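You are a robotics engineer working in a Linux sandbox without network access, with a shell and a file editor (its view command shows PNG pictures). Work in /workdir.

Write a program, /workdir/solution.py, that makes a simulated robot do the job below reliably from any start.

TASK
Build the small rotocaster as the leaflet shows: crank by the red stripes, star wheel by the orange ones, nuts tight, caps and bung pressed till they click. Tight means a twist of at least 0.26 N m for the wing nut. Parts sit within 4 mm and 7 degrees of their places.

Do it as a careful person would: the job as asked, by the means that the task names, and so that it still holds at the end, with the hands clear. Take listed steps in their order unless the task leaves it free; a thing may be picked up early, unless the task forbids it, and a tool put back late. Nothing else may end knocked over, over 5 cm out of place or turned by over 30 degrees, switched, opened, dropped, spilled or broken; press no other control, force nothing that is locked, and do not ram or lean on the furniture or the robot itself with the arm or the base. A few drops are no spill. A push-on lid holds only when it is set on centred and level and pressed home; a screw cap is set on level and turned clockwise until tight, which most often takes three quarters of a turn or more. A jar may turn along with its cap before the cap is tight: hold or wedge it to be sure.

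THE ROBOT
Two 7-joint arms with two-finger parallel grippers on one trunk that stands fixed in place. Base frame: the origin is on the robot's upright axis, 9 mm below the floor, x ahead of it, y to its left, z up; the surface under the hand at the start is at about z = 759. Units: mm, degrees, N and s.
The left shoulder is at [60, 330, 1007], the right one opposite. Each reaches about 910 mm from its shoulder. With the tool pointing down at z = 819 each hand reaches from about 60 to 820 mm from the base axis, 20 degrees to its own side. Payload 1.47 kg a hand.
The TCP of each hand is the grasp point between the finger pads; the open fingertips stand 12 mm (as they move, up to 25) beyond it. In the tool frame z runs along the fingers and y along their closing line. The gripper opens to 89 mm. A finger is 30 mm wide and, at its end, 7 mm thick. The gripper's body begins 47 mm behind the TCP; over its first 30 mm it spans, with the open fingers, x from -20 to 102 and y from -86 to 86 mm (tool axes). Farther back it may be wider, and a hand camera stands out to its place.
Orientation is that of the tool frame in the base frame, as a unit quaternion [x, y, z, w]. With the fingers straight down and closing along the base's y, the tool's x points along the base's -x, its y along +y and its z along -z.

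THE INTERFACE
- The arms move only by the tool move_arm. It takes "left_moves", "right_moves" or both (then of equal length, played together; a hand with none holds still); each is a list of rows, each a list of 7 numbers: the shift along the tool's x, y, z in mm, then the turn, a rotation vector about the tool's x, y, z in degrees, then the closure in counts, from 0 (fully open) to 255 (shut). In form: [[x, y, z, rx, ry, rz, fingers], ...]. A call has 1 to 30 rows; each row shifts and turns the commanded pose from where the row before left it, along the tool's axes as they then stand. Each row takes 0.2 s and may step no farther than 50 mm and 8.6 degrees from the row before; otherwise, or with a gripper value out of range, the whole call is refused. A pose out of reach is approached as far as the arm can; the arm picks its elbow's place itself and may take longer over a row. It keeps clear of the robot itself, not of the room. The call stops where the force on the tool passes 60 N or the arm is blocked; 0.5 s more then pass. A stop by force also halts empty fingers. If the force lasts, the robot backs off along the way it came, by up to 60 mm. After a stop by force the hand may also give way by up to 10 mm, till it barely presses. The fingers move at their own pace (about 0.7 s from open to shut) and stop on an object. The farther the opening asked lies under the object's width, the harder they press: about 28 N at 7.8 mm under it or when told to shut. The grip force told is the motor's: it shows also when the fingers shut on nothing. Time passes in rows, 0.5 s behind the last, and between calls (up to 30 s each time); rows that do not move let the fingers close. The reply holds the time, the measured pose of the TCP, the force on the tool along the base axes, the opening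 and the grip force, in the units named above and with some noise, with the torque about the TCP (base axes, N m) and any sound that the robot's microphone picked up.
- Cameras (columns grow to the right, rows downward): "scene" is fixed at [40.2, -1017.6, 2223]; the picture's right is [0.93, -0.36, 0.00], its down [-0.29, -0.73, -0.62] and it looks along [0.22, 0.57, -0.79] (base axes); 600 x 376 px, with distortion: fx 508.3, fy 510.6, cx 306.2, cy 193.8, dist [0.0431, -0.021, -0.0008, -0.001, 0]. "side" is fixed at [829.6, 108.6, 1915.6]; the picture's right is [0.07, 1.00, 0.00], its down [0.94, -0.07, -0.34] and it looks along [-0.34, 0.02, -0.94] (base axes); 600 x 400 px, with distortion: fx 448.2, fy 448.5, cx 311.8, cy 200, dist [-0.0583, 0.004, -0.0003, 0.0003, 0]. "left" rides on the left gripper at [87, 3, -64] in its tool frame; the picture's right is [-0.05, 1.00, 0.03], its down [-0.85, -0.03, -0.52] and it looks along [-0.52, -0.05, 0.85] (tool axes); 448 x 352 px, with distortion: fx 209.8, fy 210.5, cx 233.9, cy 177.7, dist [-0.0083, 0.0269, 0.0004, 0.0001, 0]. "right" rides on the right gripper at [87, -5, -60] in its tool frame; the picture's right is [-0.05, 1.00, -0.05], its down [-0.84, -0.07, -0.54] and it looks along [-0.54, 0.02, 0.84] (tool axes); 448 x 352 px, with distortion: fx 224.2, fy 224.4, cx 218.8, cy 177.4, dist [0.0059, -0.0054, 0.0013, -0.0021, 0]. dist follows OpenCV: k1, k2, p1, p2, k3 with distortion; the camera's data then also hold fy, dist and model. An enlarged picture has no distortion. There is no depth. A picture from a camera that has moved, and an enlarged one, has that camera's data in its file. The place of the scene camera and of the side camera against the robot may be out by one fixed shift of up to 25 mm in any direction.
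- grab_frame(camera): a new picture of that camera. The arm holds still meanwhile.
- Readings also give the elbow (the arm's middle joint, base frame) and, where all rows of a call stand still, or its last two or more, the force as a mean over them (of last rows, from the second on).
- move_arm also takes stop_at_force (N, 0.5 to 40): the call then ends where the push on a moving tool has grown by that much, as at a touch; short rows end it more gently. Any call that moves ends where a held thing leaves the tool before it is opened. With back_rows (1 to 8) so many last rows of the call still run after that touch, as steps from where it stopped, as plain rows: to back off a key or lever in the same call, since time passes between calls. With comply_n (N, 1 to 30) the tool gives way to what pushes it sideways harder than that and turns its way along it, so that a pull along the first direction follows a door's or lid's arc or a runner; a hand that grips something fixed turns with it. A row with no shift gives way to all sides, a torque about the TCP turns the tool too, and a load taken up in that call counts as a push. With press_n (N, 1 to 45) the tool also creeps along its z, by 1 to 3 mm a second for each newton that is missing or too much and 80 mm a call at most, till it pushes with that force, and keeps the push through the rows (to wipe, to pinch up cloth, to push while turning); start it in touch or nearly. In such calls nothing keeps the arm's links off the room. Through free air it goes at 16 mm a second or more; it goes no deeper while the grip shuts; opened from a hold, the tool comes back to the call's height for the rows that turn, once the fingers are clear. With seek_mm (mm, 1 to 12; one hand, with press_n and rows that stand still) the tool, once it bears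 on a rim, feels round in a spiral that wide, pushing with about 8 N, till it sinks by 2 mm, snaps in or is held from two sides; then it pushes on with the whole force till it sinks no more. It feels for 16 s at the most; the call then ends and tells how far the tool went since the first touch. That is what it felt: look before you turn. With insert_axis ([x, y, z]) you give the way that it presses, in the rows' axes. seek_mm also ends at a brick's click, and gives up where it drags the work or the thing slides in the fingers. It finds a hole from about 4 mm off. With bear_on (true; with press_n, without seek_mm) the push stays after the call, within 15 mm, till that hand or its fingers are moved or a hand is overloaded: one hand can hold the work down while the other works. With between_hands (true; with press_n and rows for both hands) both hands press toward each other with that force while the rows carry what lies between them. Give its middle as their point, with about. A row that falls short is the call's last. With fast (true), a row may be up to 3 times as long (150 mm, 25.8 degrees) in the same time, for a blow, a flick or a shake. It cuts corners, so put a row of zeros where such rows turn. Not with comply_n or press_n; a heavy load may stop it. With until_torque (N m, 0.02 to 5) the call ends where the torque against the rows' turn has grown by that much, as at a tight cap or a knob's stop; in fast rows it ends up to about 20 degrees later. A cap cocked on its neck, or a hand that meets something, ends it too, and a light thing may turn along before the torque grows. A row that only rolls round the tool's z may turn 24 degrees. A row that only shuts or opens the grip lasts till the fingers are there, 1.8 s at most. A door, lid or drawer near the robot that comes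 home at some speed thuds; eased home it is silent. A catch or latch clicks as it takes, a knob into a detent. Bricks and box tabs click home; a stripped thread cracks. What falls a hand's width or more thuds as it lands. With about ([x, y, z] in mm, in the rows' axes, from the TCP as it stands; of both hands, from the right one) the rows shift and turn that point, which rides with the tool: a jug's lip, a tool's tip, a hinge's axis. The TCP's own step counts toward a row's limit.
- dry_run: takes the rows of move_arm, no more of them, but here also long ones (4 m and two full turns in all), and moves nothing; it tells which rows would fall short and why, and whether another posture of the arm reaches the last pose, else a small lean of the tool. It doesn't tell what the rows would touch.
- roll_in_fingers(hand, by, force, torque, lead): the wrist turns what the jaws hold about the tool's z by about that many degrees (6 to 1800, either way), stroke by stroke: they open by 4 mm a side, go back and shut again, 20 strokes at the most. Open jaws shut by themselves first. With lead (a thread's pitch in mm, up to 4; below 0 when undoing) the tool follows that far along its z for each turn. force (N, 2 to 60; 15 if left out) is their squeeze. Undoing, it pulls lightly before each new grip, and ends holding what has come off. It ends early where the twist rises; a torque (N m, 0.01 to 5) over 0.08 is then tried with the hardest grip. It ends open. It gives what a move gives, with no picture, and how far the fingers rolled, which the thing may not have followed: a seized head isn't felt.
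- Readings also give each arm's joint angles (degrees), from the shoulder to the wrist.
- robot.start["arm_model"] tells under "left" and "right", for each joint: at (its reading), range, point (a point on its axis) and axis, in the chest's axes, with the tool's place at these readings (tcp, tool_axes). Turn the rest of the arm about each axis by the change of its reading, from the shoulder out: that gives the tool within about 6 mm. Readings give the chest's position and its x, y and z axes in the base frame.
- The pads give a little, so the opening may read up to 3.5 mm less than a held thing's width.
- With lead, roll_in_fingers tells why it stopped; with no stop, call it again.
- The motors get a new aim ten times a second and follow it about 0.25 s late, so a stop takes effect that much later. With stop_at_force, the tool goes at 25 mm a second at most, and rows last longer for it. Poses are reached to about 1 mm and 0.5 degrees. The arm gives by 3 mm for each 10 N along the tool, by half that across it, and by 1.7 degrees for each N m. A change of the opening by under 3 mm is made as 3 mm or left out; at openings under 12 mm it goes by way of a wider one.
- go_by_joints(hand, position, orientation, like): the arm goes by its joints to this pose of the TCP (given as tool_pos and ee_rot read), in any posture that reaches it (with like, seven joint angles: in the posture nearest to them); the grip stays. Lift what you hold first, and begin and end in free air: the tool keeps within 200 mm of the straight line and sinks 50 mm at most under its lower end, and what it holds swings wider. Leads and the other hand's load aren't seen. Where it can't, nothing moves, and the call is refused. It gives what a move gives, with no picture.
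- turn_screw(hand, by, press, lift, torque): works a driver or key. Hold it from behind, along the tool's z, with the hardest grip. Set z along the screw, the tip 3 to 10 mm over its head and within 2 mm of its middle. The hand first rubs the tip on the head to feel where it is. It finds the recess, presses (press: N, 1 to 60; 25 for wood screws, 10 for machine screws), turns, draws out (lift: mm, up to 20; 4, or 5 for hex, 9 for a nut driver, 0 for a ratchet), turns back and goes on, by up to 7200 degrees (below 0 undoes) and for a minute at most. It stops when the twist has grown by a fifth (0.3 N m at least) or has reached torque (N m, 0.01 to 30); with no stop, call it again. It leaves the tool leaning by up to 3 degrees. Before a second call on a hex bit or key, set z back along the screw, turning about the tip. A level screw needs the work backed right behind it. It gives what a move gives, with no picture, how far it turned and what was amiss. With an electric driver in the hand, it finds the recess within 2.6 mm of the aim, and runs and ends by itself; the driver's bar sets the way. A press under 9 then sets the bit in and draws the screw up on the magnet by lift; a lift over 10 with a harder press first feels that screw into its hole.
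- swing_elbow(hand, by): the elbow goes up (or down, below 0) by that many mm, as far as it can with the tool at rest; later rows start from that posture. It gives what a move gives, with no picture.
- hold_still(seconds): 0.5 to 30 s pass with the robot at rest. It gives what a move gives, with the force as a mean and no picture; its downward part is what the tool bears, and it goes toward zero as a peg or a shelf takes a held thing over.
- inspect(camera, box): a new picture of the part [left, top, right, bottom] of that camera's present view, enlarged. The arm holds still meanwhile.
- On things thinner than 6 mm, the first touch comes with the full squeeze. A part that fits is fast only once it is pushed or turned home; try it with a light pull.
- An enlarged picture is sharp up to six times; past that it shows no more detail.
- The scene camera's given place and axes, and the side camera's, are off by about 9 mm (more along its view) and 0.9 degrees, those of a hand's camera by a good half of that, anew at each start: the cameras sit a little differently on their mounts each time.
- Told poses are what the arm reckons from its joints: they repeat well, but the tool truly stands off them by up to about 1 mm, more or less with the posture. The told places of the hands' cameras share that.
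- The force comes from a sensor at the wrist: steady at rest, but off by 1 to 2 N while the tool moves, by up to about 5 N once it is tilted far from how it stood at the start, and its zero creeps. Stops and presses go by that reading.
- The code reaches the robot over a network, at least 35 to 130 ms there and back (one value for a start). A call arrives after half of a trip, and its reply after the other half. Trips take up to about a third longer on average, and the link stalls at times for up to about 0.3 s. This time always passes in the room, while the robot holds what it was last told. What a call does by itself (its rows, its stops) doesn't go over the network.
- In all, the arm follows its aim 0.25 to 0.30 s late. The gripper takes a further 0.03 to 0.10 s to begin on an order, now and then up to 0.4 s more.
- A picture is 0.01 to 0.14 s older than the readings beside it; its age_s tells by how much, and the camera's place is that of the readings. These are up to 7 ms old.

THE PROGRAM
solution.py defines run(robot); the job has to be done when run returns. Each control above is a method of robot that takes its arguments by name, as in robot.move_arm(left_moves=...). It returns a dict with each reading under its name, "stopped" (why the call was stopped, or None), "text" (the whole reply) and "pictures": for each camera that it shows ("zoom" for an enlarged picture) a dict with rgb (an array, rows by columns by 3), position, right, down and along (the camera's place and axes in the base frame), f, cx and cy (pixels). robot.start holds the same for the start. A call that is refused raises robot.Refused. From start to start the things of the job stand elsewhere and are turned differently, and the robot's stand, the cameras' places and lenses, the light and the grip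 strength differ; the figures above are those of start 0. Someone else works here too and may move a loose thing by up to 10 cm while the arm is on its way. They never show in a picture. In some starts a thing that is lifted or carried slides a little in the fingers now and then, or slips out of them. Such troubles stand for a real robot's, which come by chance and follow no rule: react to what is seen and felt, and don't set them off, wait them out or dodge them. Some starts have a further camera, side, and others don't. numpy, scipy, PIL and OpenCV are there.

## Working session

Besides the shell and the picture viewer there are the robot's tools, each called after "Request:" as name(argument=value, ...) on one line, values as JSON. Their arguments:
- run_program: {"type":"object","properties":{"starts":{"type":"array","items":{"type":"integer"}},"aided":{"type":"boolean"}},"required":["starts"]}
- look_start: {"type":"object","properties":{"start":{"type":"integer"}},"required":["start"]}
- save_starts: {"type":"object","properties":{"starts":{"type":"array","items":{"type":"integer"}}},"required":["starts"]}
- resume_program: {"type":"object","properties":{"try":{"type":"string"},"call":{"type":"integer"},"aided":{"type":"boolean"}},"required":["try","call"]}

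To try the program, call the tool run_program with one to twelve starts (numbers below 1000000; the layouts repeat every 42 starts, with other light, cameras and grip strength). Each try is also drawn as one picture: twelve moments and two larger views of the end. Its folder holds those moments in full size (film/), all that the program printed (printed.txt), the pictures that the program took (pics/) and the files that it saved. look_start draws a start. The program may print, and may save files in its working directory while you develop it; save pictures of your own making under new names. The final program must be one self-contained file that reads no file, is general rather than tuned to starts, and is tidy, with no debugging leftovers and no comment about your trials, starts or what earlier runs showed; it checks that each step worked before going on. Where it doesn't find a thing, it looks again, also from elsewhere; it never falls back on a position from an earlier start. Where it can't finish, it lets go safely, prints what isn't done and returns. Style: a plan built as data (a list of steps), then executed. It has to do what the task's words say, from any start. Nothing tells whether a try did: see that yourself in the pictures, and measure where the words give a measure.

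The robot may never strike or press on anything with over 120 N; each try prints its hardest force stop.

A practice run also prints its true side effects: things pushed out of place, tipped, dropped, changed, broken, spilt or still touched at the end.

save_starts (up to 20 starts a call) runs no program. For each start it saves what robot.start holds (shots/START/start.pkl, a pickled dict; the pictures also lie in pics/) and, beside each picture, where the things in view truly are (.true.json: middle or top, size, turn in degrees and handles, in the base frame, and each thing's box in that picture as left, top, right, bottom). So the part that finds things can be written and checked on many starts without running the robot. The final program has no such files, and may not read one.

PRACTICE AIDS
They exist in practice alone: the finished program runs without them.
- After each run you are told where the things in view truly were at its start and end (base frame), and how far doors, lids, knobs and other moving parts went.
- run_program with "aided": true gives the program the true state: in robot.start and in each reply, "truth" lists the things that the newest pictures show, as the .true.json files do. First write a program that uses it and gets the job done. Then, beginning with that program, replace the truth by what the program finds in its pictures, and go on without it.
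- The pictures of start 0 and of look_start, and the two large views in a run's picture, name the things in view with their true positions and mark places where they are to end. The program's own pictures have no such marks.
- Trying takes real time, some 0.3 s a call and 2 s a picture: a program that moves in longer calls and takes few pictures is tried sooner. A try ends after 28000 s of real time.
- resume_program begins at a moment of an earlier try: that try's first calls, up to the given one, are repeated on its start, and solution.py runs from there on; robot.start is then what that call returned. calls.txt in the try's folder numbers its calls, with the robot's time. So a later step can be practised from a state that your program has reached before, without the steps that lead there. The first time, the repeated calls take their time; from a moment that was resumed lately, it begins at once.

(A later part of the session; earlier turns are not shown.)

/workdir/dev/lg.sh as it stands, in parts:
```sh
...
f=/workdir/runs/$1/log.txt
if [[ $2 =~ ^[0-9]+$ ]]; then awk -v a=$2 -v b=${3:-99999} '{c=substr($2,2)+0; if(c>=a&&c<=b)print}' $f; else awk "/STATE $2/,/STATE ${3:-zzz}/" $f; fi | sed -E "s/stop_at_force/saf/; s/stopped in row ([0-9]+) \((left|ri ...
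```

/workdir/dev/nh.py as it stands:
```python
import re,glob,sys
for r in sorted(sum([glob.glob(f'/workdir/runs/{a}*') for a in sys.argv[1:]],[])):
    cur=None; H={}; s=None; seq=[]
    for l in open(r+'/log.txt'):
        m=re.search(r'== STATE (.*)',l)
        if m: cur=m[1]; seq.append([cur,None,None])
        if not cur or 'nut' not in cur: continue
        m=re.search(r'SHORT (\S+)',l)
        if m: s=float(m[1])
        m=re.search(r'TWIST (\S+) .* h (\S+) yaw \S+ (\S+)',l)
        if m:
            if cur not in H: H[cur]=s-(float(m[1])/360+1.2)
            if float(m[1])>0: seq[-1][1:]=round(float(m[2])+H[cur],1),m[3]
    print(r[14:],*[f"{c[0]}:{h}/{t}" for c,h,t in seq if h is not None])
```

Request:
run_program(starts=[34,334,342,353,313,395,306,376,369,340])

```text
start 34: the program ran to its end; ended at 1852 s after 1155 calls; force stops 0; side effects: none; picture: runs/055_start34/film.png
truly, at the start (base frame, mm): caster base board middle [584.0, 3.0, 767.0], turned -172.0 degrees; upright middle [663.0, -252.0, 821.0], turned -173.0 degrees; frame rest middle [353.0, 444.0, 802.0], turned 72.0 degrees; upright middle [670.0, -308.0, 821.0], turned -173.0 degrees; frame rest middle [529.0, 515.0, 802.0], turned -168.0 degrees; striker peg middle [738.0, -481.0, 769.0], turned 164.0 degrees; outer frame middle [744.0, 306.0, 760.0], turned -2.0 degrees; inner frame middle [434.0, 210.0, 779.0], turned 53.0 degrees; star wheel middle [677.0, -365.0, 784.0], turned 97.0 degrees; crank middle [285.0, -563.0, 755.0], turned 96.0 degrees; lower mould half middle [400.0, -538.0, 760.0], turned -137.0 degrees; upper mould half middle [647.0, -648.0, 757.0], turned -120.0 degrees; clamp batten middle [475.0, -447.0, 752.0], turned -80.0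 degrees; blue bearing cap middle [312.0, -372.0, 754.0], turned 63.0 degrees; blue bearing cap middle [623.0, -490.0, 754.0], turned -108.0 degrees; black bearing cap middle [595.0, -191.0, 754.0], turned 58.0 degrees
truly, at the end (base frame, mm): caster base board middle [584.0, 3.0, 767.0], turned -172.0 degrees; upright middle [464.0, -13.0, 822.0], turned -82.0 degrees; frame rest middle [593.0, -59.0, 811.0], turned -172.0 degrees; upright middle [705.0, 20.0, 822.0], turned -82.0 degrees; frame rest middle [576.0, 67.0, 811.0], turned -172.0 degrees; striker peg middle [564.0, 1.0, 775.0], turned 86.0 degrees; outer frame middle [575.0, 2.0, 879.0], turned -172.0 degrees; inner frame middle [584.0, 12.0, 898.0], turned -172.0 degrees; star wheel middle [573.0, 95.0, 883.0], turned -172.0 degrees; crank middle [424.0, 7.0, 881.0], turned -172.0 degrees; lower mould half middle [585.0, 3.0, 884.0], turned -172.0 degrees; upper mould half middle [585.0, 3.0, 903.0], turned 7.0 degrees; clamp batten middle [585.0, 3.0, 918.0], turned -172.0 degrees; blue bearing cap middle [464.0, -13.0, 890.0], turned 97.0 degrees; blue bearing cap middle [705.0, 20.0, 890.0], turned 99.0 degrees; black bearing cap middle [575.0, 76.0, 890.0], turned 8.0 degrees
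c663 lower mould: the lower mould has slipped out of the fingers
c1155 The rotocaster is built.
c1155 real 2444 cpu 135 pics 173

start 334: the program ran to its end; ended at 1895 s after 1139 calls; force stops 0; side effects: none; picture: runs/055_start334/film.png
truly, at the start (base frame, mm): caster base board middle [557.0, 77.0, 773.0], turned -9.0 degrees; upright middle [854.0, -314.0, 831.0], turned 141.0 degrees; frame rest middle [651.0, 450.0, 811.0], turned -169.0 degrees; upright middle [816.0, -361.0, 831.0], turned 141.0 degrees; frame rest middle [512.0, 543.0, 811.0], turned 139.0 degrees; striker peg middle [302.0, -417.0, 775.0], turned -176.0 degrees; outer frame middle [904.0, 418.0, 766.0], turned 56.0 degrees; inner frame middle [503.0, 337.0, 786.0], turned -94.0 degrees; star wheel middle [650.0, -419.0, 773.0], turned -45.0 degrees; crank middle [520.0, -252.0, 761.0], turned -52.0 degrees; lower mould half middle [610.0, -158.0, 765.0], turned -141.0 degrees; upper mould half middle [477.0, -409.0, 763.0], turned 80.0 degrees; clamp batten middle [606.0, -538.0, 757.0], turned -105.0 degrees; blue bearing cap middle [569.0, -408.0, 759.0], turned -98.0 degrees; blue bearing cap middle [512.0, -86.0, 759.0], turned 43.0 degrees; black bearing cap middle [447.0, -327.0, 759.0], turned 132.0 degrees
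truly, at the end (base frame, mm): caster base board middle [557.0, 77.0, 773.0], turned -9.0 degrees; upright middle [427.0, 96.0, 832.0], turned -99.0 degrees; frame rest middle [568.0, 145.0, 821.0], turned 171.0 degrees; upright middle [687.0, 57.0, 832.0], turned -99.0 degrees; frame rest middle [547.0, 9.0, 821.0], turned 172.0 degrees; striker peg middle [579.0, 73.0, 782.0], turned 144.0 degrees; outer frame middle [566.0, 75.0, 895.0], turned -9.0 degrees; inner frame middle [554.0, 67.0, 916.0], turned -9.0 degrees; star wheel middle [541.0, -21.0, 898.0], turned -9.0 degrees; crank middle [722.0, 25.0, 897.0], turned -9.0 degrees; lower mould half middle [556.0, 78.0, 900.0], turned -9.0 degrees; upper mould half middle [556.0, 77.0, 920.0], turned -9.0 degrees; clamp batten middle [556.0, 77.0, 936.0], turned 171.0 degrees; blue bearing cap middle [427.0, 96.0, 906.0], turned 82.0 degrees; blue bearing cap middle [687.0, 57.0, 906.0], turned -97.0 degrees; black bearing cap middle [567.0, 155.0, 906.0], turned -9.0 degrees
c1139 The rotocaster is built.
c1139 real 2468 cpu 181 pics 176

start 342: the program ran to its end; ended at 2001 s after 1217 calls; force stops 0; side effects: none; picture: runs/055_start342/film.png
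truly, at the start (base frame, mm): caster base board middle [427.0, 23.0, 774.0], turned 143.0 degrees; upright middle [657.0, -279.0, 834.0], turned 170.0 degrees; frame rest middle [407.0, 639.0, 813.0], turned -172.0 degrees; upright middle [646.0, -341.0, 834.0], turned 168.0 degrees; frame rest middle [335.0, 516.0, 813.0], turned -43.0 degrees; striker peg middle [360.0, -455.0, 776.0], turned -124.0 degrees; outer frame middle [703.0, 408.0, 766.0], turned -13.0 degrees; inner frame middle [359.0, 357.0, 787.0], turned 78.0 degrees; star wheel middle [635.0, -404.0, 793.0], turned 80.0 degrees; crank middle [281.0, -580.0, 761.0], turned 119.0 degrees; lower mould half middle [726.0, -545.0, 766.0], turned -138.0 degrees; upper mould half middle [478.0, -562.0, 763.0], turned -50.0 degrees; clamp batten middle [326.0, -212.0, 757.0], turned -170.0 degrees; black bearing cap middle [492.0, -248.0, 759.0], turned -176.0 degrees; black bearing cap middle [549.0, -324.0, 759.0], turned -98.0 degrees; blue bearing cap middle [444.0, -348.0, 759.0], turned -166.0 degrees
truly, at the end (base frame, mm): caster base board middle [427.0, 23.0, 774.0], turned 143.0 degrees; upright middle [536.0, -58.0, 835.0], turned -127.0 degrees; frame rest middle [471.0, 80.0, 823.0], turned 143.0 degrees; upright middle [319.0, 106.0, 835.0], turned -127.0 degrees; frame rest middle [384.0, -34.0, 823.0], turned 143.0 degrees; striker peg middle [409.0, 37.0, 783.0], turned 0.0 degrees; outer frame middle [420.0, 30.0, 900.0], turned 143.0 degrees; inner frame middle [435.0, 32.0, 921.0], turned 143.0 degrees; star wheel middle [490.0, 105.0, 903.0], turned 143.0 degrees; crank middle [303.0, 153.0, 902.0], turned 143.0 degrees; lower mould half middle [428.0, 23.0, 905.0], turned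 -37.0 degrees; upper mould half middle [427.0, 23.0, 926.0], turned 143.0 degrees; clamp batten middle [427.0, 23.0, 942.0], turned -37.0 degrees; black bearing cap middle [319.0, 106.0, 911.0], turned 53.0 degrees; black bearing cap middle [536.0, -58.0, 911.0], turned -127.0 degrees; blue bearing cap middle [379.0, -41.0, 911.0], turned 143.0 degrees
c1202 The rotocaster is built.
c1202 real 2447 cpu 195 pics 183

start 353: the program ran to its end; ended at 2859 s after 2010 calls; force stops 0; side effects: none; picture: runs/055_start353/film.png
truly, at the start (base frame, mm): caster base board middle [603.0, -72.0, 773.0], turned -5.0 degrees; upright middle [742.0, -258.0, 830.0], turned -167.0 degrees; frame rest middle [486.0, 505.0, 810.0], turned -100.0 degrees; upright middle [755.0, -316.0, 830.0], turned -167.0 degrees; frame rest middle [314.0, 436.0, 810.0], turned 60.0 degrees; striker peg middle [490.0, -666.0, 775.0], turned -164.0 degrees; outer frame middle [663.0, 307.0, 766.0], turned -85.0 degrees; inner frame middle [446.0, 275.0, 786.0], turned -178.0 degrees; star wheel middle [700.0, -487.0, 773.0], turned -82.0 degrees; crank middle [378.0, -624.0, 761.0], turned 38.0 degrees; lower mould half middle [516.0, -573.0, 765.0], turned -63.0 degrees; upper mould half middle [539.0, -408.0, 763.0], turned -153.0 degrees; clamp batten middle [360.0, -55.0, 757.0], turned -139.0 degrees; blue bearing cap middle [639.0, -469.0, 759.0], turned -70.0 degrees; blue bearing cap middle [603.0, -268.0, 759.0], turned 150.0 degrees; black bearing cap middle [650.0, -549.0, 759.0], turned -37.0 degrees
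truly, at the end (base frame, mm): caster base board middle [603.0, -72.0, 773.0], turned -5.0 degrees; upright middle [731.0, -83.0, 831.0], turned -95.0 degrees; frame rest middle [597.0, -139.0, 819.0], turned -5.0 degrees; upright middle [475.0, -61.0, 831.0], turned 85.0 degrees; frame rest middle [609.0, -5.0, 819.0], turned 175.0 degrees; striker peg middle [624.0, -74.0, 782.0], turned -179.0 degrees; outer frame middle [614.0, -73.0, 892.0], turned -5.0 degrees; inner frame middle [603.0, -81.0, 912.0], turned -5.0 degrees; star wheel middle [596.0, -168.0, 895.0], turned -5.0 degrees; crank middle [769.0, -112.0, 894.0], turned -5.0 degrees; lower mould half middle [604.0, -71.0, 897.0], turned -5.0 degrees; upper mould half middle [604.0, -70.0, 916.0], turned 175.0 degrees; clamp batten middle [604.0, -70.0, 936.0], turned 175.0 degrees; blue bearing cap middle [731.0, -83.0, 903.0], turned 85.0 degrees; blue bearing cap middle [475.0, -61.0, 903.0], turned 86.0 degrees; black bearing cap middle [597.0, -148.0, 903.0], turned 175.0 degrees
c495 orange-side frame cap: the black cap didn't click
c610 plain-side frame cap: the black cap doesn't sit in its place
c668 crank: the crank isn't where it was
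c1092 second wing nut: the wing nut won't go in
c1243 second wing nut: the wing nut won't go in
c1387 second wing nut: the wing nut won't go in
c1540 second wing nut: the wing nut won't go in
c1692 second wing nut: the wing nut won't go in
c1834 second wing nut: the wing nut won't go in
c1949 second wing nut: the fingers missed the nut's wings
c1967 second wing nut: the fingers met something on their way round the nut
c1988 second wing nut: the fingers met something on their way round the nut
c2007 second wing nut: the fingers met something on their way round the nut
c2010 Not done: second wing nut, first wing nut, bung, crank, star wheel
c2010 real 3728 cpu 195 pics 311

start 313: the program ran to its end; ended at 2377 s after 1413 calls; force stops 1, the hardest at 62 N; side effects: none; picture: runs/055_start313/film.png
truly, at the start (base frame, mm): caster base board middle [490.0, 44.0, 768.0], turned -82.0 degrees; upright middle [684.0, -152.0, 826.0], turned 178.0 degrees; frame rest middle [370.0, 548.0, 806.0], turned 116.0 degrees; upright middle [682.0, -213.0, 826.0], turned 178.0 degrees; frame rest middle [707.0, 296.0, 806.0], turned -137.0 degrees; striker peg middle [671.0, -495.0, 770.0], turned -104.0 degrees; outer frame middle [807.0, 475.0, 760.0], turned 139.0 degrees; inner frame middle [350.0, 377.0, 781.0], turned 76.0 degrees; star wheel middle [597.0, -311.0, 768.0], turned -134.0 degrees; crank middle [348.0, -471.0, 755.0], turned -52.0 degrees; lower mould half middle [575.0, -489.0, 760.0], turned -102.0 degrees; upper mould half middle [324.0, 40.0, 757.0], turned -61.0 degrees; clamp batten middle [339.0, -280.0, 751.0], turned -67.0 degrees; blue bearing cap middle [325.0, -142.0, 753.0], turned -88.0 degrees; blue bearing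 cap middle [494.0, -431.0, 753.0], turned -133.0 degrees; black bearing cap middle [335.0, -38.0, 753.0], turned 61.0 degrees
truly, at the end (base frame, mm): caster base board middle [491.0, 44.0, 768.0], turned -82.0 degrees; upright middle [472.0, 174.0, 827.0], turned 8.0 degrees; frame rest middle [559.0, 54.0, 815.0], turned -82.0 degrees; upright middle [509.0, -86.0, 827.0], turned -172.0 degrees; frame rest middle [423.0, 35.0, 815.0], turned 98.0 degrees; striker peg middle [494.0, 21.0, 777.0], turned 116.0 degrees; outer frame middle [492.0, 35.0, 890.0], turned -82.0 degrees; inner frame middle [481.0, 44.0, 910.0], turned -82.0 degrees; star wheel middle [392.0, 31.0, 893.0], turned -82.0 degrees; crank middle [488.0, -129.0, 892.0], turned -82.0 degrees; lower mould half middle [492.0, 45.0, 895.0], turned 98.0 degrees; upper mould half middle [492.0, 45.0, 915.0], turned 98.0 degrees; clamp batten middle [492.0, 45.0, 931.0], turned 98.0 degrees; blue bearing cap middle [472.0, 174.0, 901.0], turned 9.0 degrees; blue bearing cap middle [509.0, -86.0, 901.0], turned -171.0 degrees; black bearing cap middle [568.0, 56.0, 901.0], turned -82.0 degrees
c78 peg: the peg has slipped out of the fingers
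c390 outer frame: the outer frame isn't where it was
c1094 second wing nut: the wing nut has slipped out of the fingers
c1413 The rotocaster is built.
c1413 real 3056 cpu 330 pics 253

start 395: the program ran to its end; ended at 1872 s after 1223 calls; force stops 0; side effects: none; picture: runs/055_start395/film.png
truly, at the start (base frame, mm): caster base board middle [603.0, -72.0, 773.0], turned -5.0 degrees; upright middle [742.0, -258.0, 830.0], turned -167.0 degrees; frame rest middle [486.0, 505.0, 810.0], turned -100.0 degrees; upright middle [755.0, -316.0, 830.0], turned -167.0 degrees; frame rest middle [314.0, 436.0, 810.0], turned 60.0 degrees; striker peg middle [490.0, -666.0, 775.0], turned -164.0 degrees; outer frame middle [663.0, 307.0, 766.0], turned -85.0 degrees; inner frame middle [446.0, 275.0, 786.0], turned -178.0 degrees; star wheel middle [700.0, -487.0, 773.0], turned -82.0 degrees; crank middle [378.0, -624.0, 761.0], turned 38.0 degrees; lower mould half middle [516.0, -573.0, 765.0], turned -63.0 degrees; upper mould half middle [539.0, -408.0, 763.0], turned -153.0 degrees; clamp batten middle [360.0, -55.0, 757.0], turned -139.0 degrees; blue bearing cap middle [639.0, -469.0, 759.0], turned -70.0 degrees; blue bearing cap middle [603.0, -268.0, 759.0], turned 150.0 degrees; black bearing cap middle [650.0, -549.0, 759.0], turned -37.0 degrees
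truly, at the end (base frame, mm): caster base board middle [603.0, -72.0, 773.0], turned -5.0 degrees; upright middle [475.0, -61.0, 831.0], turned 85.0 degrees; frame rest middle [598.0, -138.0, 819.0], turned -5.0 degrees; upright middle [731.0, -83.0, 831.0], turned -95.0 degrees; frame rest middle [609.0, -5.0, 819.0], turned 175.0 degrees; outer frame middle [614.0, -73.0, 892.0], turned -5.0 degrees; inner frame middle [603.0, -82.0, 912.0], turned -5.0 degrees; star wheel middle [596.0, -169.0, 895.0], turned -5.0 degrees; crank middle [769.0, -113.0, 894.0], turned -5.0 degrees; lower mould half middle [605.0, -72.0, 897.0], turned -5.0 degrees; upper mould half middle [605.0, -72.0, 916.0], turned -5.0 degrees; clamp batten middle [604.0, -71.0, 932.0], turned 175.0 degrees; blue bearing cap middle [731.0, -83.0, 903.0], turned 85.0 degrees; blue bearing cap middle [475.0, -61.0, 903.0], turned 86.0 degrees; black bearing cap middle [598.0, -149.0, 903.0], turned 175.0 degrees; black bearing cap middle [611.0, 4.0, 903.0], turned -5.0 degrees
c1127 bung: the bung won't go in
c1223 The rotocaster is built.
c1223 real 2551 cpu 152 pics 187

start 306: the program ran to its end; ended at 1750 s after 1123 calls; force stops 0; side effects: none; picture: runs/055_start306/film.png
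truly, at the start (base frame, mm): caster base board middle [543.0, -115.0, 763.0], turned 53.0 degrees; upright middle [699.0, -402.0, 821.0], turned 157.0 degrees; frame rest middle [363.0, 376.0, 801.0], turned 57.0 degrees; upright middle [675.0, -458.0, 821.0], turned 157.0 degrees; frame rest middle [527.0, 490.0, 801.0], turned 9.0 degrees; striker peg middle [286.0, -272.0, 765.0], turned 30.0 degrees; outer frame middle [862.0, 297.0, 755.0], turned -145.0 degrees; inner frame middle [557.0, 266.0, 776.0], turned -108.0 degrees; star wheel middle [730.0, -559.0, 763.0], turned -73.0 degrees; crank middle [315.0, -619.0, 750.0], turned 37.0 degrees; lower mould half middle [391.0, -570.0, 755.0], turned 46.0 degrees; upper mould half middle [461.0, -383.0, 752.0], turned 87.0 degrees; clamp batten middle [392.0, -375.0, 746.0], turned -83.0 degrees; black bearing cap middle [541.0, -406.0, 748.0], turned -92.0 degrees; black bearing cap middle [574.0, -432.0, 751.0], turned -107.0 degrees; blue bearing cap middle [484.0, -517.0, 748.0], turned -105.0 degrees
truly, at the end (base frame, mm): caster base board middle [543.0, -114.0, 763.0], turned 53.0 degrees; upright middle [622.0, -9.0, 822.0], turned 143.0 degrees; frame rest middle [489.0, -73.0, 810.0], turned 53.0 degrees; upright middle [464.0, -220.0, 822.0], turned 143.0 degrees; frame rest middle [599.0, -156.0, 810.0], turned -127.0 degrees; striker peg middle [557.0, -97.0, 772.0], turned -144.0 degrees; outer frame middle [550.0, -105.0, 885.0], turned 53.0 degrees; inner frame middle [552.0, -120.0, 905.0], turned 53.0 degrees; star wheel middle [623.0, -173.0, 888.0], turned -127.0 degrees; crank middle [668.0, 8.0, 886.0], turned 53.0 degrees; lower mould half middle [543.0, -114.0, 890.0], turned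 53.0 degrees; upper mould half middle [543.0, -114.0, 910.0], turned 53.0 degrees; clamp batten middle [543.0, -114.0, 926.0], turned -127.0 degrees; black bearing cap middle [464.0, -220.0, 896.0], turned 143.0 degrees; black bearing cap middle [622.0, -9.0, 896.0], turned -37.0 degrees; blue bearing cap middle [607.0, -161.0, 896.0], turned -127.0 degrees
c718 first wing nut: the fingers missed the wing nut
c1108 The rotocaster is built.
c1108 real 2442 cpu 141 pics 171

start 376: the program ran to its end; ended at 1837 s after 1136 calls; force stops 1, the hardest at 60 N; side effects: none; picture: runs/055_start376/film.png
truly, at the start (base frame, mm): caster base board middle [557.0, 77.0, 773.0], turned -9.0 degrees; upright middle [854.0, -314.0, 831.0], turned 141.0 degrees; frame rest middle [651.0, 450.0, 811.0], turned -169.0 degrees; upright middle [816.0, -361.0, 831.0], turned 141.0 degrees; frame rest middle [512.0, 543.0, 811.0], turned 139.0 degrees; striker peg middle [302.0, -417.0, 775.0], turned -176.0 degrees; outer frame middle [904.0, 418.0, 766.0], turned 56.0 degrees; inner frame middle [503.0, 337.0, 786.0], turned -94.0 degrees; star wheel middle [650.0, -419.0, 773.0], turned -45.0 degrees; crank middle [520.0, -252.0, 761.0], turned -52.0 degrees; lower mould half middle [610.0, -158.0, 765.0], turned -141.0 degrees; upper mould half middle [477.0, -409.0, 763.0], turned 80.0 degrees; clamp batten middle [606.0, -538.0, 757.0], turned -105.0 degrees; blue bearing cap middle [569.0, -408.0, 759.0], turned -98.0 degrees; blue bearing cap middle [512.0, -86.0, 759.0], turned 43.0 degrees; black bearing cap middle [447.0, -327.0, 759.0], turned 132.0 degrees
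truly, at the end (base frame, mm): caster base board middle [557.0, 77.0, 773.0], turned -9.0 degrees; upright middle [427.0, 96.0, 832.0], turned -99.0 degrees; frame rest middle [547.0, 9.0, 821.0], turned 172.0 degrees; upright middle [687.0, 57.0, 832.0], turned -99.0 degrees; frame rest middle [568.0, 145.0, 821.0], turned 171.0 degrees; striker peg middle [580.0, 74.0, 782.0], turned -67.0 degrees; outer frame middle [568.0, 75.0, 895.0], turned -8.0 degrees; inner frame middle [556.0, 67.0, 916.0], turned -8.0 degrees; star wheel middle [543.0, -21.0, 898.0], turned 172.0 degrees; crank middle [724.0, 25.0, 897.0], turned -8.0 degrees; lower mould half middle [558.0, 78.0, 900.0], turned 172.0 degrees; upper mould half middle [558.0, 78.0, 920.0], turned -9.0 degrees; clamp batten middle [558.0, 78.0, 936.0], turned 171.0 degrees; blue bearing cap middle [687.0, 57.0, 906.0], turned 81.0 degrees; blue bearing cap middle [427.0, 96.0, 906.0], turned 80.0 degrees; black bearing cap middle [569.0, 155.0, 906.0], turned -8.0 degrees
c1136 The rotocaster is built.
c1136 real 2659 cpu 211 pics 178

start 369: the program ran to its end; ended at 1847 s after 1113 calls; force stops 1, the hardest at 60 N; side effects: none; picture: runs/055_start369/film.png
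truly, at the start (base frame, mm): caster base board middle [417.0, -128.0, 780.0], turned -176.0 degrees; upright middle [705.0, -332.0, 837.0], turned 175.0 degrees; frame rest middle [314.0, 509.0, 818.0], turned -179.0 degrees; upright middle [700.0, -391.0, 837.0], turned 175.0 degrees; frame rest middle [375.0, 449.0, 818.0], turned -167.0 degrees; striker peg middle [494.0, -472.0, 782.0], turned 43.0 degrees; outer frame middle [642.0, 234.0, 773.0], turned -81.0 degrees; inner frame middle [400.0, 186.0, 793.0], turned 111.0 degrees; star wheel middle [695.0, -451.0, 798.0], turned 85.0 degrees; crank middle [261.0, -603.0, 768.0], turned -169.0 degrees; lower mould half middle [483.0, -364.0, 772.0], turned 162.0 degrees; upper mould half middle [607.0, -631.0, 770.0], turned 137.0 degrees; clamp batten middle [287.0, -533.0, 764.0], turned 170.0 degrees; black bearing cap middle [285.0, -306.0, 766.0], turned 109.0 degrees; black bearing cap middle [529.0, -286.0, 766.0], turned 52.0 degrees; blue bearing cap middle [666.0, -173.0, 766.0], turned 62.0 degrees
truly, at the end (base frame, mm): caster base board middle [417.0, -128.0, 780.0], turned -176.0 degrees; upright middle [545.0, -118.0, 838.0], turned -86.0 degrees; frame rest middle [423.0, -194.0, 827.0], turned 4.0 degrees; upright middle [289.0, -137.0, 838.0], turned 94.0 degrees; frame rest middle [413.0, -60.0, 827.0], turned 4.0 degrees; striker peg middle [395.0, -130.0, 789.0], turned -161.0 degrees; outer frame middle [408.0, -128.0, 899.0], turned -176.0 degrees; inner frame middle [418.0, -117.0, 919.0], turned -176.0 degrees; star wheel middle [411.0, -29.0, 903.0], turned 4.0 degrees; crank middle [249.0, -114.0, 901.0], turned -176.0 degrees; lower mould half middle [418.0, -127.0,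 904.0], turned -176.0 degrees; upper mould half middle [418.0, -127.0, 924.0], turned -176.0 degrees; clamp batten middle [418.0, -127.0, 939.0], turned -176.0 degrees; black bearing cap middle [545.0, -118.0, 910.0], turned -86.0 degrees; black bearing cap middle [289.0, -137.0, 910.0], turned 95.0 degrees; blue bearing cap middle [424.0, -204.0, 910.0], turned 5.0 degrees
c545 plain-side frame cap: the blue cap has slipped out of the fingers
c1113 The rotocaster is built.
c1113 real 2331 cpu 149 pics 181

start 340: the program ran to its end; ended at 1819 s after 1186 calls; force stops 0; side effects: none; picture: runs/055_start340/film.png
truly, at the start (base frame, mm): caster base board middle [530.0, 176.0, 776.0], turned -177.0 degrees; upright middle [733.0, -143.0, 832.0], turned -169.0 degrees; frame rest middle [372.0, 546.0, 813.0], turned -62.0 degrees; upright middle [744.0, -200.0, 832.0], turned -169.0 degrees; frame rest middle [392.0, 630.0, 813.0], turned -41.0 degrees; striker peg middle [831.0, -396.0, 778.0], turned 99.0 degrees; outer frame middle [794.0, 514.0, 769.0], turned -67.0 degrees; inner frame middle [401.0, 373.0, 789.0], turned -88.0 degrees; star wheel middle [646.0, -322.0, 776.0], turned 107.0 degrees; crank middle [442.0, -497.0, 764.0], turned 144.0 degrees; lower mould half middle [751.0, -38.0, 768.0], turned -21.0 degrees; upper mould half middle [402.0, -307.0, 766.0], turned 131.0 degrees; clamp batten middle [462.0, -114.0, 760.0], turned 53.0 degrees; blue bearing cap middle [358.0, -115.0, 762.0], turned -105.0 degrees; blue bearing cap middle [467.0, -212.0, 762.0], turned -138.0 degrees; black bearing cap middle [651.0, -62.0, 762.0], turned 137.0 degrees
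truly, at the end (base frame, mm): caster base board middle [530.0, 176.0, 776.0], turned -177.0 degrees; upright middle [657.0, 183.0, 833.0], turned -87.0 degrees; frame rest middle [535.0, 109.0, 822.0], turned 3.0 degrees; upright middle [404.0, 168.0, 833.0], turned -87.0 degrees; frame rest middle [526.0, 242.0, 822.0], turned 3.0 degrees; striker peg middle [509.0, 175.0, 785.0], turned 57.0 degrees; outer frame middle [521.0, 176.0, 893.0], turned -177.0 degrees; inner frame middle [531.0, 187.0, 913.0], turned -177.0 degrees; star wheel middle [526.0, 273.0, 897.0], turned -177.0 degrees; crank middle [365.0, 192.0, 895.0], turned -177.0 degrees; lower mould half middle [532.0, 177.0, 898.0], turned 3.0 degrees; upper mould half middle [532.0, 177.0, 917.0], turned -178.0 degrees; clamp batten middle [531.0, 176.0, 933.0], turned -178.0 degrees; blue bearing cap middle [657.0, 183.0, 904.0], turned -86.0 degrees; blue bearing cap middle [404.0, 168.0, 904.0], turned 94.0 degrees; black bearing cap middle [536.0, 101.0, 904.0], turned -176.0 degrees
c868 second wing nut: the wing nut isn't where it was
c1186 The rotocaster is built.
c1186 real 2351 cpu 147 pics 182
```

```bash
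cd /workdir; sort -k2 -n -r /tmp/mem.log | head -2; python3 dev/nh.py 055; cat dev/lg.sh; awk '/STATE lower mould/,/c1243/' runs/055_start353/log.txt | grep -v "go_b" | cut -c1-210 | sed 's/^\[[0-9]*s /[/; s/stopped in row/row/; s/  */ /g' | head -120
```

```text
bash: line 941: setsid: command not found
055_start306 f:1.6/0.02 s:0.2/0.13 f:0.2/0.42 s:0.5/0.43 f:0.1/0.41
055_start313 f:1.3/0.01 s:-0.1/0.12 f:-0.3/0.74 s:-0.3/0.39 f:-0.1/0.72
055_start334 f:1.4/0.02 s:-0.1/0.13 f:-0.5/0.41 s:-0.1/0.45 f:0.0/0.43
055_start34 f:1.3/0.01 s:-0.4/0.14 f:-0.1/0.39 s:0.0/0.42 f:-0.2/0.44
055_start340 f:1.6/0.03 s:-0.2/0.13 f:0.2/0.41 s:0.2/0.39 f:0.4/0.41
055_start342 f:1.2/0.02 s:0.2/0.12 f:-0.8/0.4 s:-0.4/0.41 f:-0.2/0.52
055_start353 f:1.8/0.03
055_start369 f:1.6/0.04 s:0.1/0.14 f:-0.3/0.44 s:0.4/0.39 f:0.2/0.55
055_start376 f:1.4/0.03 s:0.2/0.12 f:-0.3/0.51 s:-0.2/0.43 f:1.1/0.48
055_start395 f:1.1/0.02 s:0.1/0.13 f:-0.9/0.45 s:-0.3/0.41 f:-0.3/0.43
#!/bin/bash
# lg.sh run from to   (labels, or call numbers)
f=/workdir/runs/$1/log.txt
if [[ $2 =~ ^[0-9]+$ ]]; then awk -v a=$2 -v b=${3:-99999} '{c=substr($2,2)+0; if(c>=a&&c<=b)print}' $f; else awk "/STATE $2/,/STATE ${3:-zzz}/" $f; fi | sed -E "s/stop_at_force/saf/; s/stopped in row ([0-9]+) \((left|right) hand\): the force on the tool changed[^[{]*/TOUCH /; s/ +/ /g; s/'//g; s/\[ /[/g; s/ \]/]/g; s/^\[[0-9]+s /[/; s/move //; s/ -> / /; s/(go_b .).*/\1/; s/press_n: ([0-9]+)[.0-9]*/p\1/; s/([ [-])0\./\1./g" | cut -c1-200
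[c745 p143] == STATE lower mould
[c745 p143] take lower mould right 2.89 [0, 0] w 52.97 [ 516. -574. 765.]
[c748 p144] sight lower mould [-0.6 0.2 -0. ] [-0. -0. 0.8] sup 0.95
[c759 p145] hand lower mould [-0.3 -0.2 -0.1] [ 0.1 -0.1 -0.2] sup 0.91
[c760 p146] sight inner frame [ 0.2 -1.2 -0. ] [ 0. -0. 0.] sup 0.75
[c764 p147] hand lower mould [ 0. -0. -0.] [ 0. -0. -0.1] sup 0.89
[c764 p147] host inner frame [-0.1 0.1 -0.2] [ 0. -0. -0.1] sup 0.82
[c767 p147] move r {'stop_at_force': 3} -> row 10 (right hand): the force on the tool changed by as much as was asked; the commanded pose now [602.8 -70.9 916.4] F [-0.4 0.1 0.6] M [-0.0
[c768 p147] move r {'press_n': 6.599999994269479} -> [602.9 -70.8 916.3] F [-2. -0.9 6.3] M [-0.07 0.17 0.03] g 53.1
[c768 p147] SHORT -0.28
[c769 p147] move r {'press_n': 1.0} -> [602.5 -71. 917.3] F [-0.5 0. -0.3] M [ 0. -0.07 0.02] g 53.1
[c771 p148] hand lower mould [-0.1 0. 0.1] [-0. -0.1 -0. ] sup 0.87
[c771 p148] host inner frame [ 0.1 -0. -0. ] [ 0. 0. -0.] sup 0.84
[c771 p148] (state)
[c777 p149] host inner frame [ 0.2 -0. -0.1] [-0. 0. 0.] sup 0.87
[c777 p149] CHECK 1 True [ 0.3 0.3 -0.2 0.2 0. -0.2]
[c777 p149] == STATE upper mould
[c777 p149] take upper mould right 0.08 [0, 0] w 52.97 [ 539. -408. 762.]
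[c781 p150] sight upper mould [-0.2 -0.3 -0. ] [-0. 0. 0.2] sup 0.93
[c791 p151] hand upper mould [-0.3 -0.4 -0.1] [ 0. 0.2 -0.1] sup 0.96
[c792 p152] sight lower mould [0.2 0.2 0. ] [-0. -0. 0.2] sup 0.9
[c796 p153] hand upper mould [ 0. 0. -0.4] [ 0.1 -0.7 -0. ] sup 0.89
[c796 p153] host lower mould [-0.4 -0.2 0.3] [-0.1 -0.1 0.1] sup 0.84
[c801 p153] move r {'stop_at_force': 3} -> row 8 (right hand): the force on the tool changed by as much as was asked; the commanded pose now l [602.7 -70.6 932.9] F [-0.7 -0.1 0.8] M [ 0.0
[c802 p153] move r {'press_n': 6.700000005442734} -> [602.8 -70.5 932.7] F [-1.9 -0.9 6.4] M [0.01 0.21 0.05] g 53.1
[c802 p153] SHORT 0.93
[c803 p153] move r {'press_n': 1.0} -> [602.8 -70.7 933.4] F [-0.4 0. 0. ] M [ 0.01 -0.05 0.02] g 53.1
[c805 p154] hand upper mould [0. 0. 0.3] [0. 0.8 0. ] sup 0.93
[c805 p154] host lower mould [-0.3 -0.2 0.3] [ 0. -0.1 0.1] sup 0.92
[c805 p154] (state)
[c811 p155] host lower mould [-0.5 -0.3 -0. ] [ 0. -0. -0.] sup 0.78
[c811 p155] CHECK 1 True [-0.5 -0.1 0.1 -0.5 -0.4 -0.2]
[c811 p155] == STATE batten
[c811 p155] take batten right 1.73 [0, 0] w 31.51 [360. -55. 757.]
[c815 p156] sight batten [-0.1 -0.2 -0. ] [-0. 0. -0.1] sup 0.95
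[c826 p157] hand batten [-0. -0.3 0.1] [-0. -0.4 -0. ] sup 0.89
[c827 p158] sight inner frame [-1.2 -0.1 -0. ] [-0. -0. 0.1] sup 0.66
[c831 p159] hand batten [ 0.1 0.1 -0.1] [-0. -0. -0.] sup 0.92
[c831 p159] host inner frame [ 1.5 -0. -0.1] [-0. 0. -0.] sup 0.79
[c834 p159] move r {'stop_at_force': 3} -> row 17 (right hand): the force on the tool changed by as much as was asked; the commanded pose now [603.1 -70.7 955.3] F [-0.3 -0.1 1.1] M [ 0.0
[c835 p159] move r {'press_n': 7.200000030683865} -> [603.4 -70.6 955.2] F [-1.8 -1. 7.3] M [0.11 0.09 0.05] g 31.7
[c835 p159] SHORT 0.38
[c836 p159] move r {'press_n': 1.2000000306838654} -> [602.7 -71.4 955.2] F [-0.4 -0.4 0.9] M [ 0.03 -0.04 0.02] g 31.7
[c838 p160] hand batten [-0.1 0. -0.1] [-0. -0.2 -0. ] sup 0.83
[c838 p160] host inner frame [ 1.5 0.1 -0.2] [-0. -0. -0.1] sup 0.8
[c838 p160] (state)
[c844 p161] host inner frame [ 1.6 -0.1 -0. ] [-0. 0. 0.] sup 0.74
[c844 p161] CHECK 1 True [ 0.5 -0.1 1. 0.2 -0.4 0. ]
[c844 p161] == STATE first wing nut
[c844 p161] take wing nut right 2.17 [0, 0] w 3.15 [ 481. -266. 762.]
[c848 p162] sight wing nut [0.3 0. 0. ] [ 0. 0. -4.8] sup 0.87
[c856 p163] hand wing nut [-1.6 -0.5 1.2] [-0.4 1. 0.9] sup 0.9
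[c857 p164] sight inner frame [ 1.5 -0.1 0. ] [ 0. 0. -0.1] sup 0.78
[c861 p165] hand wing nut [-0.1 -0. 0.1] [-0. 0. 0.1] sup 0.89
[c861 p165] host inner frame [-0.2 0.2 0.1] [0. 0. 0.] sup 0.92
[c866 p165] move r {'stop_at_force': 3} -> row 7 (right hand): the force on the tool changed by as much as was asked; the commanded pose now l [654.2 -76.1 982.6] F [-0.7 -0.2 1.2] M [ 0.0
[c867 p165] move r {'press_n': 4.500000032151739} -> [654.5 -76. 982.5] F [-1.3 -0.5 4.7] M [ 0. -0.03 0.02] g 3.2
[c867 p165] SHORT 7.86
[c868 p165] move r {'press_n': 1.5000000321517388} -> [654.4 -76. 982.6] F [-0.5 -0.1 1.4] M [ 0.02 -0.1 0.01] g 3.2
[c870 p166] hand wing nut [-0. 0. 0.] [-0.1 0. 0.1] sup 0.91
[c870 p166] host inner frame [-0. 0.2 -0.1] [-0. 0. 0.] sup 0.92
[c870 p166] (state)
[c871 p166] move r {'press_n': 4.5} -> [654.7 -75.9 982.5] F [-1.2 -0.4 4.4] M [-0.02 -0.04 0.01] g 3.2
[c872 p166] move r {'press_n': 4.5, 'until_torque': 0.25} -> [650.6 -75. 978.7] F [ 0.5 -1.5 4.8] M [-0.27 0.2 0.04] g 3.2
[c878 p166] move r {'press_n': 4.7, 'until_torque': 0.25} -> [652.6 -75.3 979.9] F [-2.7 -1.4 4.3] M [-0.08 0.06 0.04] g 3.2
[c884 p166] move r {'press_n': 4.6, 'until_torque': 0.25} -> [652.6 -75.4 978.8] F [-2.5 -1.2 4.4] M [-0.09 0.08 0.04] g 3.2
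[c890 p166] move r {'press_n': 4.5, 'until_torque': 0.25} -> [652.9 -75.1 978.2] F [-2. -0.8 4.3] M [-0.07 0.01 0.03] g 3.2
[c896 p166] move r {'press_n': 4.5, 'until_torque': 0.25} -> [652.9 -74.8 977.7] F [-1.2 -1.1 4.7] M [-0.08 0.05 0.04] g 3.2
[c902 p166] move r {'press_n': 4.5, 'until_torque': 0.25} -> [652.5 -74.9 978. ] F [-0.4 -0.3 4.9] M [-0.07 0.07 0.04] g 3.2
[c908 p166] move r {'press_n': 4.7, 'until_torque': 0.25} -> [653.1 -75.2 977.4] F [ 0.3 -0.2 5.1] M [-0.08 0.07 0.03] g 3.2
[c914 p166] move r {'press_n': 4.6, 'until_torque': 0.25} -> [653. -74.7 976.6] F [-1.4 -0.6 5.6] M [-0.06 0.11 0.03] g 3.2
[c920 p166] move r {'press_n': 4.6, 'until_torque': 0.25} -> [653.1 -74.9 976.4] F [2.2 1.2 3.7] M [-0.08 0.04 0.03] g 3.2
[c926 p166] move r {'press_n': 4.8, 'until_torque': 0.25} -> [653.3 -75. 975.8] F [ 0.1 -0.2 5. ] M [-0.13 0.01 0.04] g 3.2
[c932 p166] move r {'press_n': 4.5, 'until_torque': 0.25} -> [653. -75. 974.9] F [1. 0.5 4.3] M [-0.11 0.07 0.03] g 3.2
[c938 p166] move r {'press_n': 4.4, 'until_torque': 0.25} -> [652.7 -75.6 974.6] F [-0.3 0.5 3.7] M [-0.03 -0.02 0.02] g 3.2
[c944 p166] move r {'press_n': 4.6, 'until_torque': 0.25} -> [652.9 -75.4 974.8] F [-2.4 -1.6 4.8] M [-0.06 0.05 0.04] g 3.2
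[c944 p166] TWIST 2271.04 8 {'until_torque': 0.25} False h 1.41 yaw -115.96 0.03 3.2
[c949 p167] host inner frame [-0.7 -0.8 0.2] [0. 0. 0.] sup 0.88
[c949 p167] CHECK 1 True [-0.1 -0.3 -0. 0.1 0.4 0. ]
[c949 p167] == STATE second wing nut
[c949 p167] take wing nut right 1.79 [0, 0] w 3.15 [ 372. -306. 762.]
[c952 p168] sight wing nut [0.9 1.3 0. ] [ 0. -0. -6.5] sup 0.64
[c957 p170] examine wing nut 0.6 [ 373.3 -306.9 762.1] [ 0. -0.01 1. ]
[c957 p170] take wing nut right 1.83 [1, 0] w 3.15 [ 373. -307. 762.]
[c960 p171] sight wing nut [-0. -0.2 -0. ] [ 0. -0. 0.3] sup 0.83
[c971 p172] hand wing nut [ 0.2 -0.4 -0.2] [-0.4 0.3 1. ] sup 0.9
[c972 p173] sight inner frame [ 0.8 -0.7 0. ] [ 0. -0. -0.] sup 0.76
[c976 p174] hand wing nut [-0.1 0. 0.1] [-0.1 -0.1 0.1] sup 0.91
[c976 p174] host inner frame [0.5 0.4 0. ] [ 0. 0. -0.] sup 0.88
[c978 p174] move r {'stop_at_force': 3} -> row 5 (right hand): the force on the tool changed by as much as was asked; the commanded pose now l [554.4 -67.7 981.6] F [-0.3 0.1 2.4] M [-0.0
[c979 p174] move r {'press_n': 4.700000036095366} -> [554.1 -67.7 980.9] F [-1.1 -0.2 4.2] M [-0.06 -0.03 0.01] g 3.2
[c980 p174] move r {'press_n': 1.7000000360953662} -> [554.3 -67.5 981.3] F [-0.1 0.4 2.3] M [-0.06 -0.05 0. ] g 3.2
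[c982 p174] move r {'stop_at_force': 3} -> row 4 (right hand): the force on the tool changed by as much as was asked; the commanded pose now l [554.3 -67.4 981.2] F [0. 0.4 2.5] M [-0.08 -
[c983 p174] move r {'press_n': 4.700000036095366} -> [554.4 -67.3 980.9] F [-0.9 0. 4.5] M [-0.07 -0.01 0.01] g 3.2
[c983 p174] SHORT 8.68
[c984 p174] move r {'press_n': 1.7000000360953662} -> [554.4 -67.5 981.6] F [0. 0.4 2. ] M [-0.05 -0.06 0.01] g 3.2
[c987 p175] hand wing nut [ 0.2 -0.1 -0.2] [-0.1 -0. -0. ] sup 0.89
[c987 p175] host inner frame [ 0.5 0. -0.3] [ 0. 0. -0.] sup 0.9
[c992 p175] move r {'stop_at_force': 3} -> row 6 (right hand): the force on the tool changed by as much as was asked; the commanded pose now l [553.3 -67.1 981.6] F [-0.3 0.3 2.5] M [-0.0
[c993 p175] move r {'press_n': 4.700000036095366} -> [553.4 -67.1 980.9] F [-0.9 0. 4.4] M [-0.07 -0.01 0.01] g 3.2
[c994 p175] move r {'press_n': 1.7000000360953662} -> [553.2 -67. 981.5] F [-0.2 0.3 2.2] M [-0.05 -0.07 0. ] g 3.2
[c996 p175] move r {'stop_at_force': 3} -> row 4 (right hand): the force on the tool changed by as much as was asked; the commanded pose now l [553.3 -67. 981.4] F [-0.4 0.2 2.4] M [-0.0
[c997 p175] move r {'press_n': 4.700000036095366} -> [553.2 -67.3 981.2] F [-1. -0.3 4.2] M [-0.03 -0.05 0.01] g 3.2
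[c997 p175] SHORT 8.8
[c998 p175] move r {'press_n': 1.7000000360953662} -> [553.4 -67.2 981.6] F [-0.3 0.2 2.2] M [-0.04 -0.07 0.01] g 3.2
[c1001 p176] hand wing nut [-0. 0. -0.] [-0.1 0. 0.1] sup 0.91
[c1001 p176] host inner frame [ 0.5 0.1 -0.2] [-0. 0. -0.] sup 0.92
[c1003 p176] move r {'stop_at_force': 3} -> row 5 (right hand): the force on the tool changed by as much as was asked; the commanded pose now l [553. -66.9 981.7] F [-0.4 0.2 2.1] M [-0.
[c1004 p176] move r {'press_n': 4.700000036095366} -> [553.1 -66.9 981. ] F [-1.1 -0.2 4.2] M [-0.05 -0.03 0.02] g 3.2
[c1005 p176] move r {'press_n': 1.7000000360953662} -> [553. -67. 981.7] F [-0.3 0.2 2.2] M [-0.04 -0.08 0.01] g 3.2
[c1007 p176] move r {'stop_at_force': 3} -> row 4 (right hand): the force on the tool changed by as much as was asked; the commanded pose now l [553. -67. 981.6] F [-0.3 0.3 2.7] M [-0.
[c1008 p176] move r {'press_n': 4.700000036095366} -> [553.1 -67. 980.9] F [-0.9 -0.2 4.2] M [-0.05 -0.04 0.01] g 3.2
[c1008 p176] SHORT 8.66
[c1009 p176] move r {'press_n': 1.7000000360953662} -> [553.1 -66.8 981.5] F [-0.4 0.3 2.1] M [-0.05 -0.08 0.01] g 3.2
[c1012 p177] hand wing nut [ 0.1 -0. 0. ] [-0.1 -0.2 0. ] sup 0.89
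[c1012 p177] host inner frame [ 0.6 0.1 -0.1] [-0. 0. -0.] sup 0.91
[c1017 p177] move r {'stop_at_force': 3} -> row 6 (right hand): the force on the tool changed by as much as was asked; the commanded pose now l [554.9 -67. 981.7] F [-0.5 0.3 1.7] M [-0.
[c1018 p177] move r {'press_n': 4.700000036095366} -> [554.9 -66.9 981.4] F [-1.8 -0.5 5.5] M [-0.07 -0.01 0.01] g 3.2
[c1018 p177] SHORT 9.27
[c1019 p177] move r {'press_n': 1.7000000360953662} -> [555. -66.9 981.7] F [-0.3 0.2 1.7] M [-0.03 -0.08 0.01] g 3.2
```

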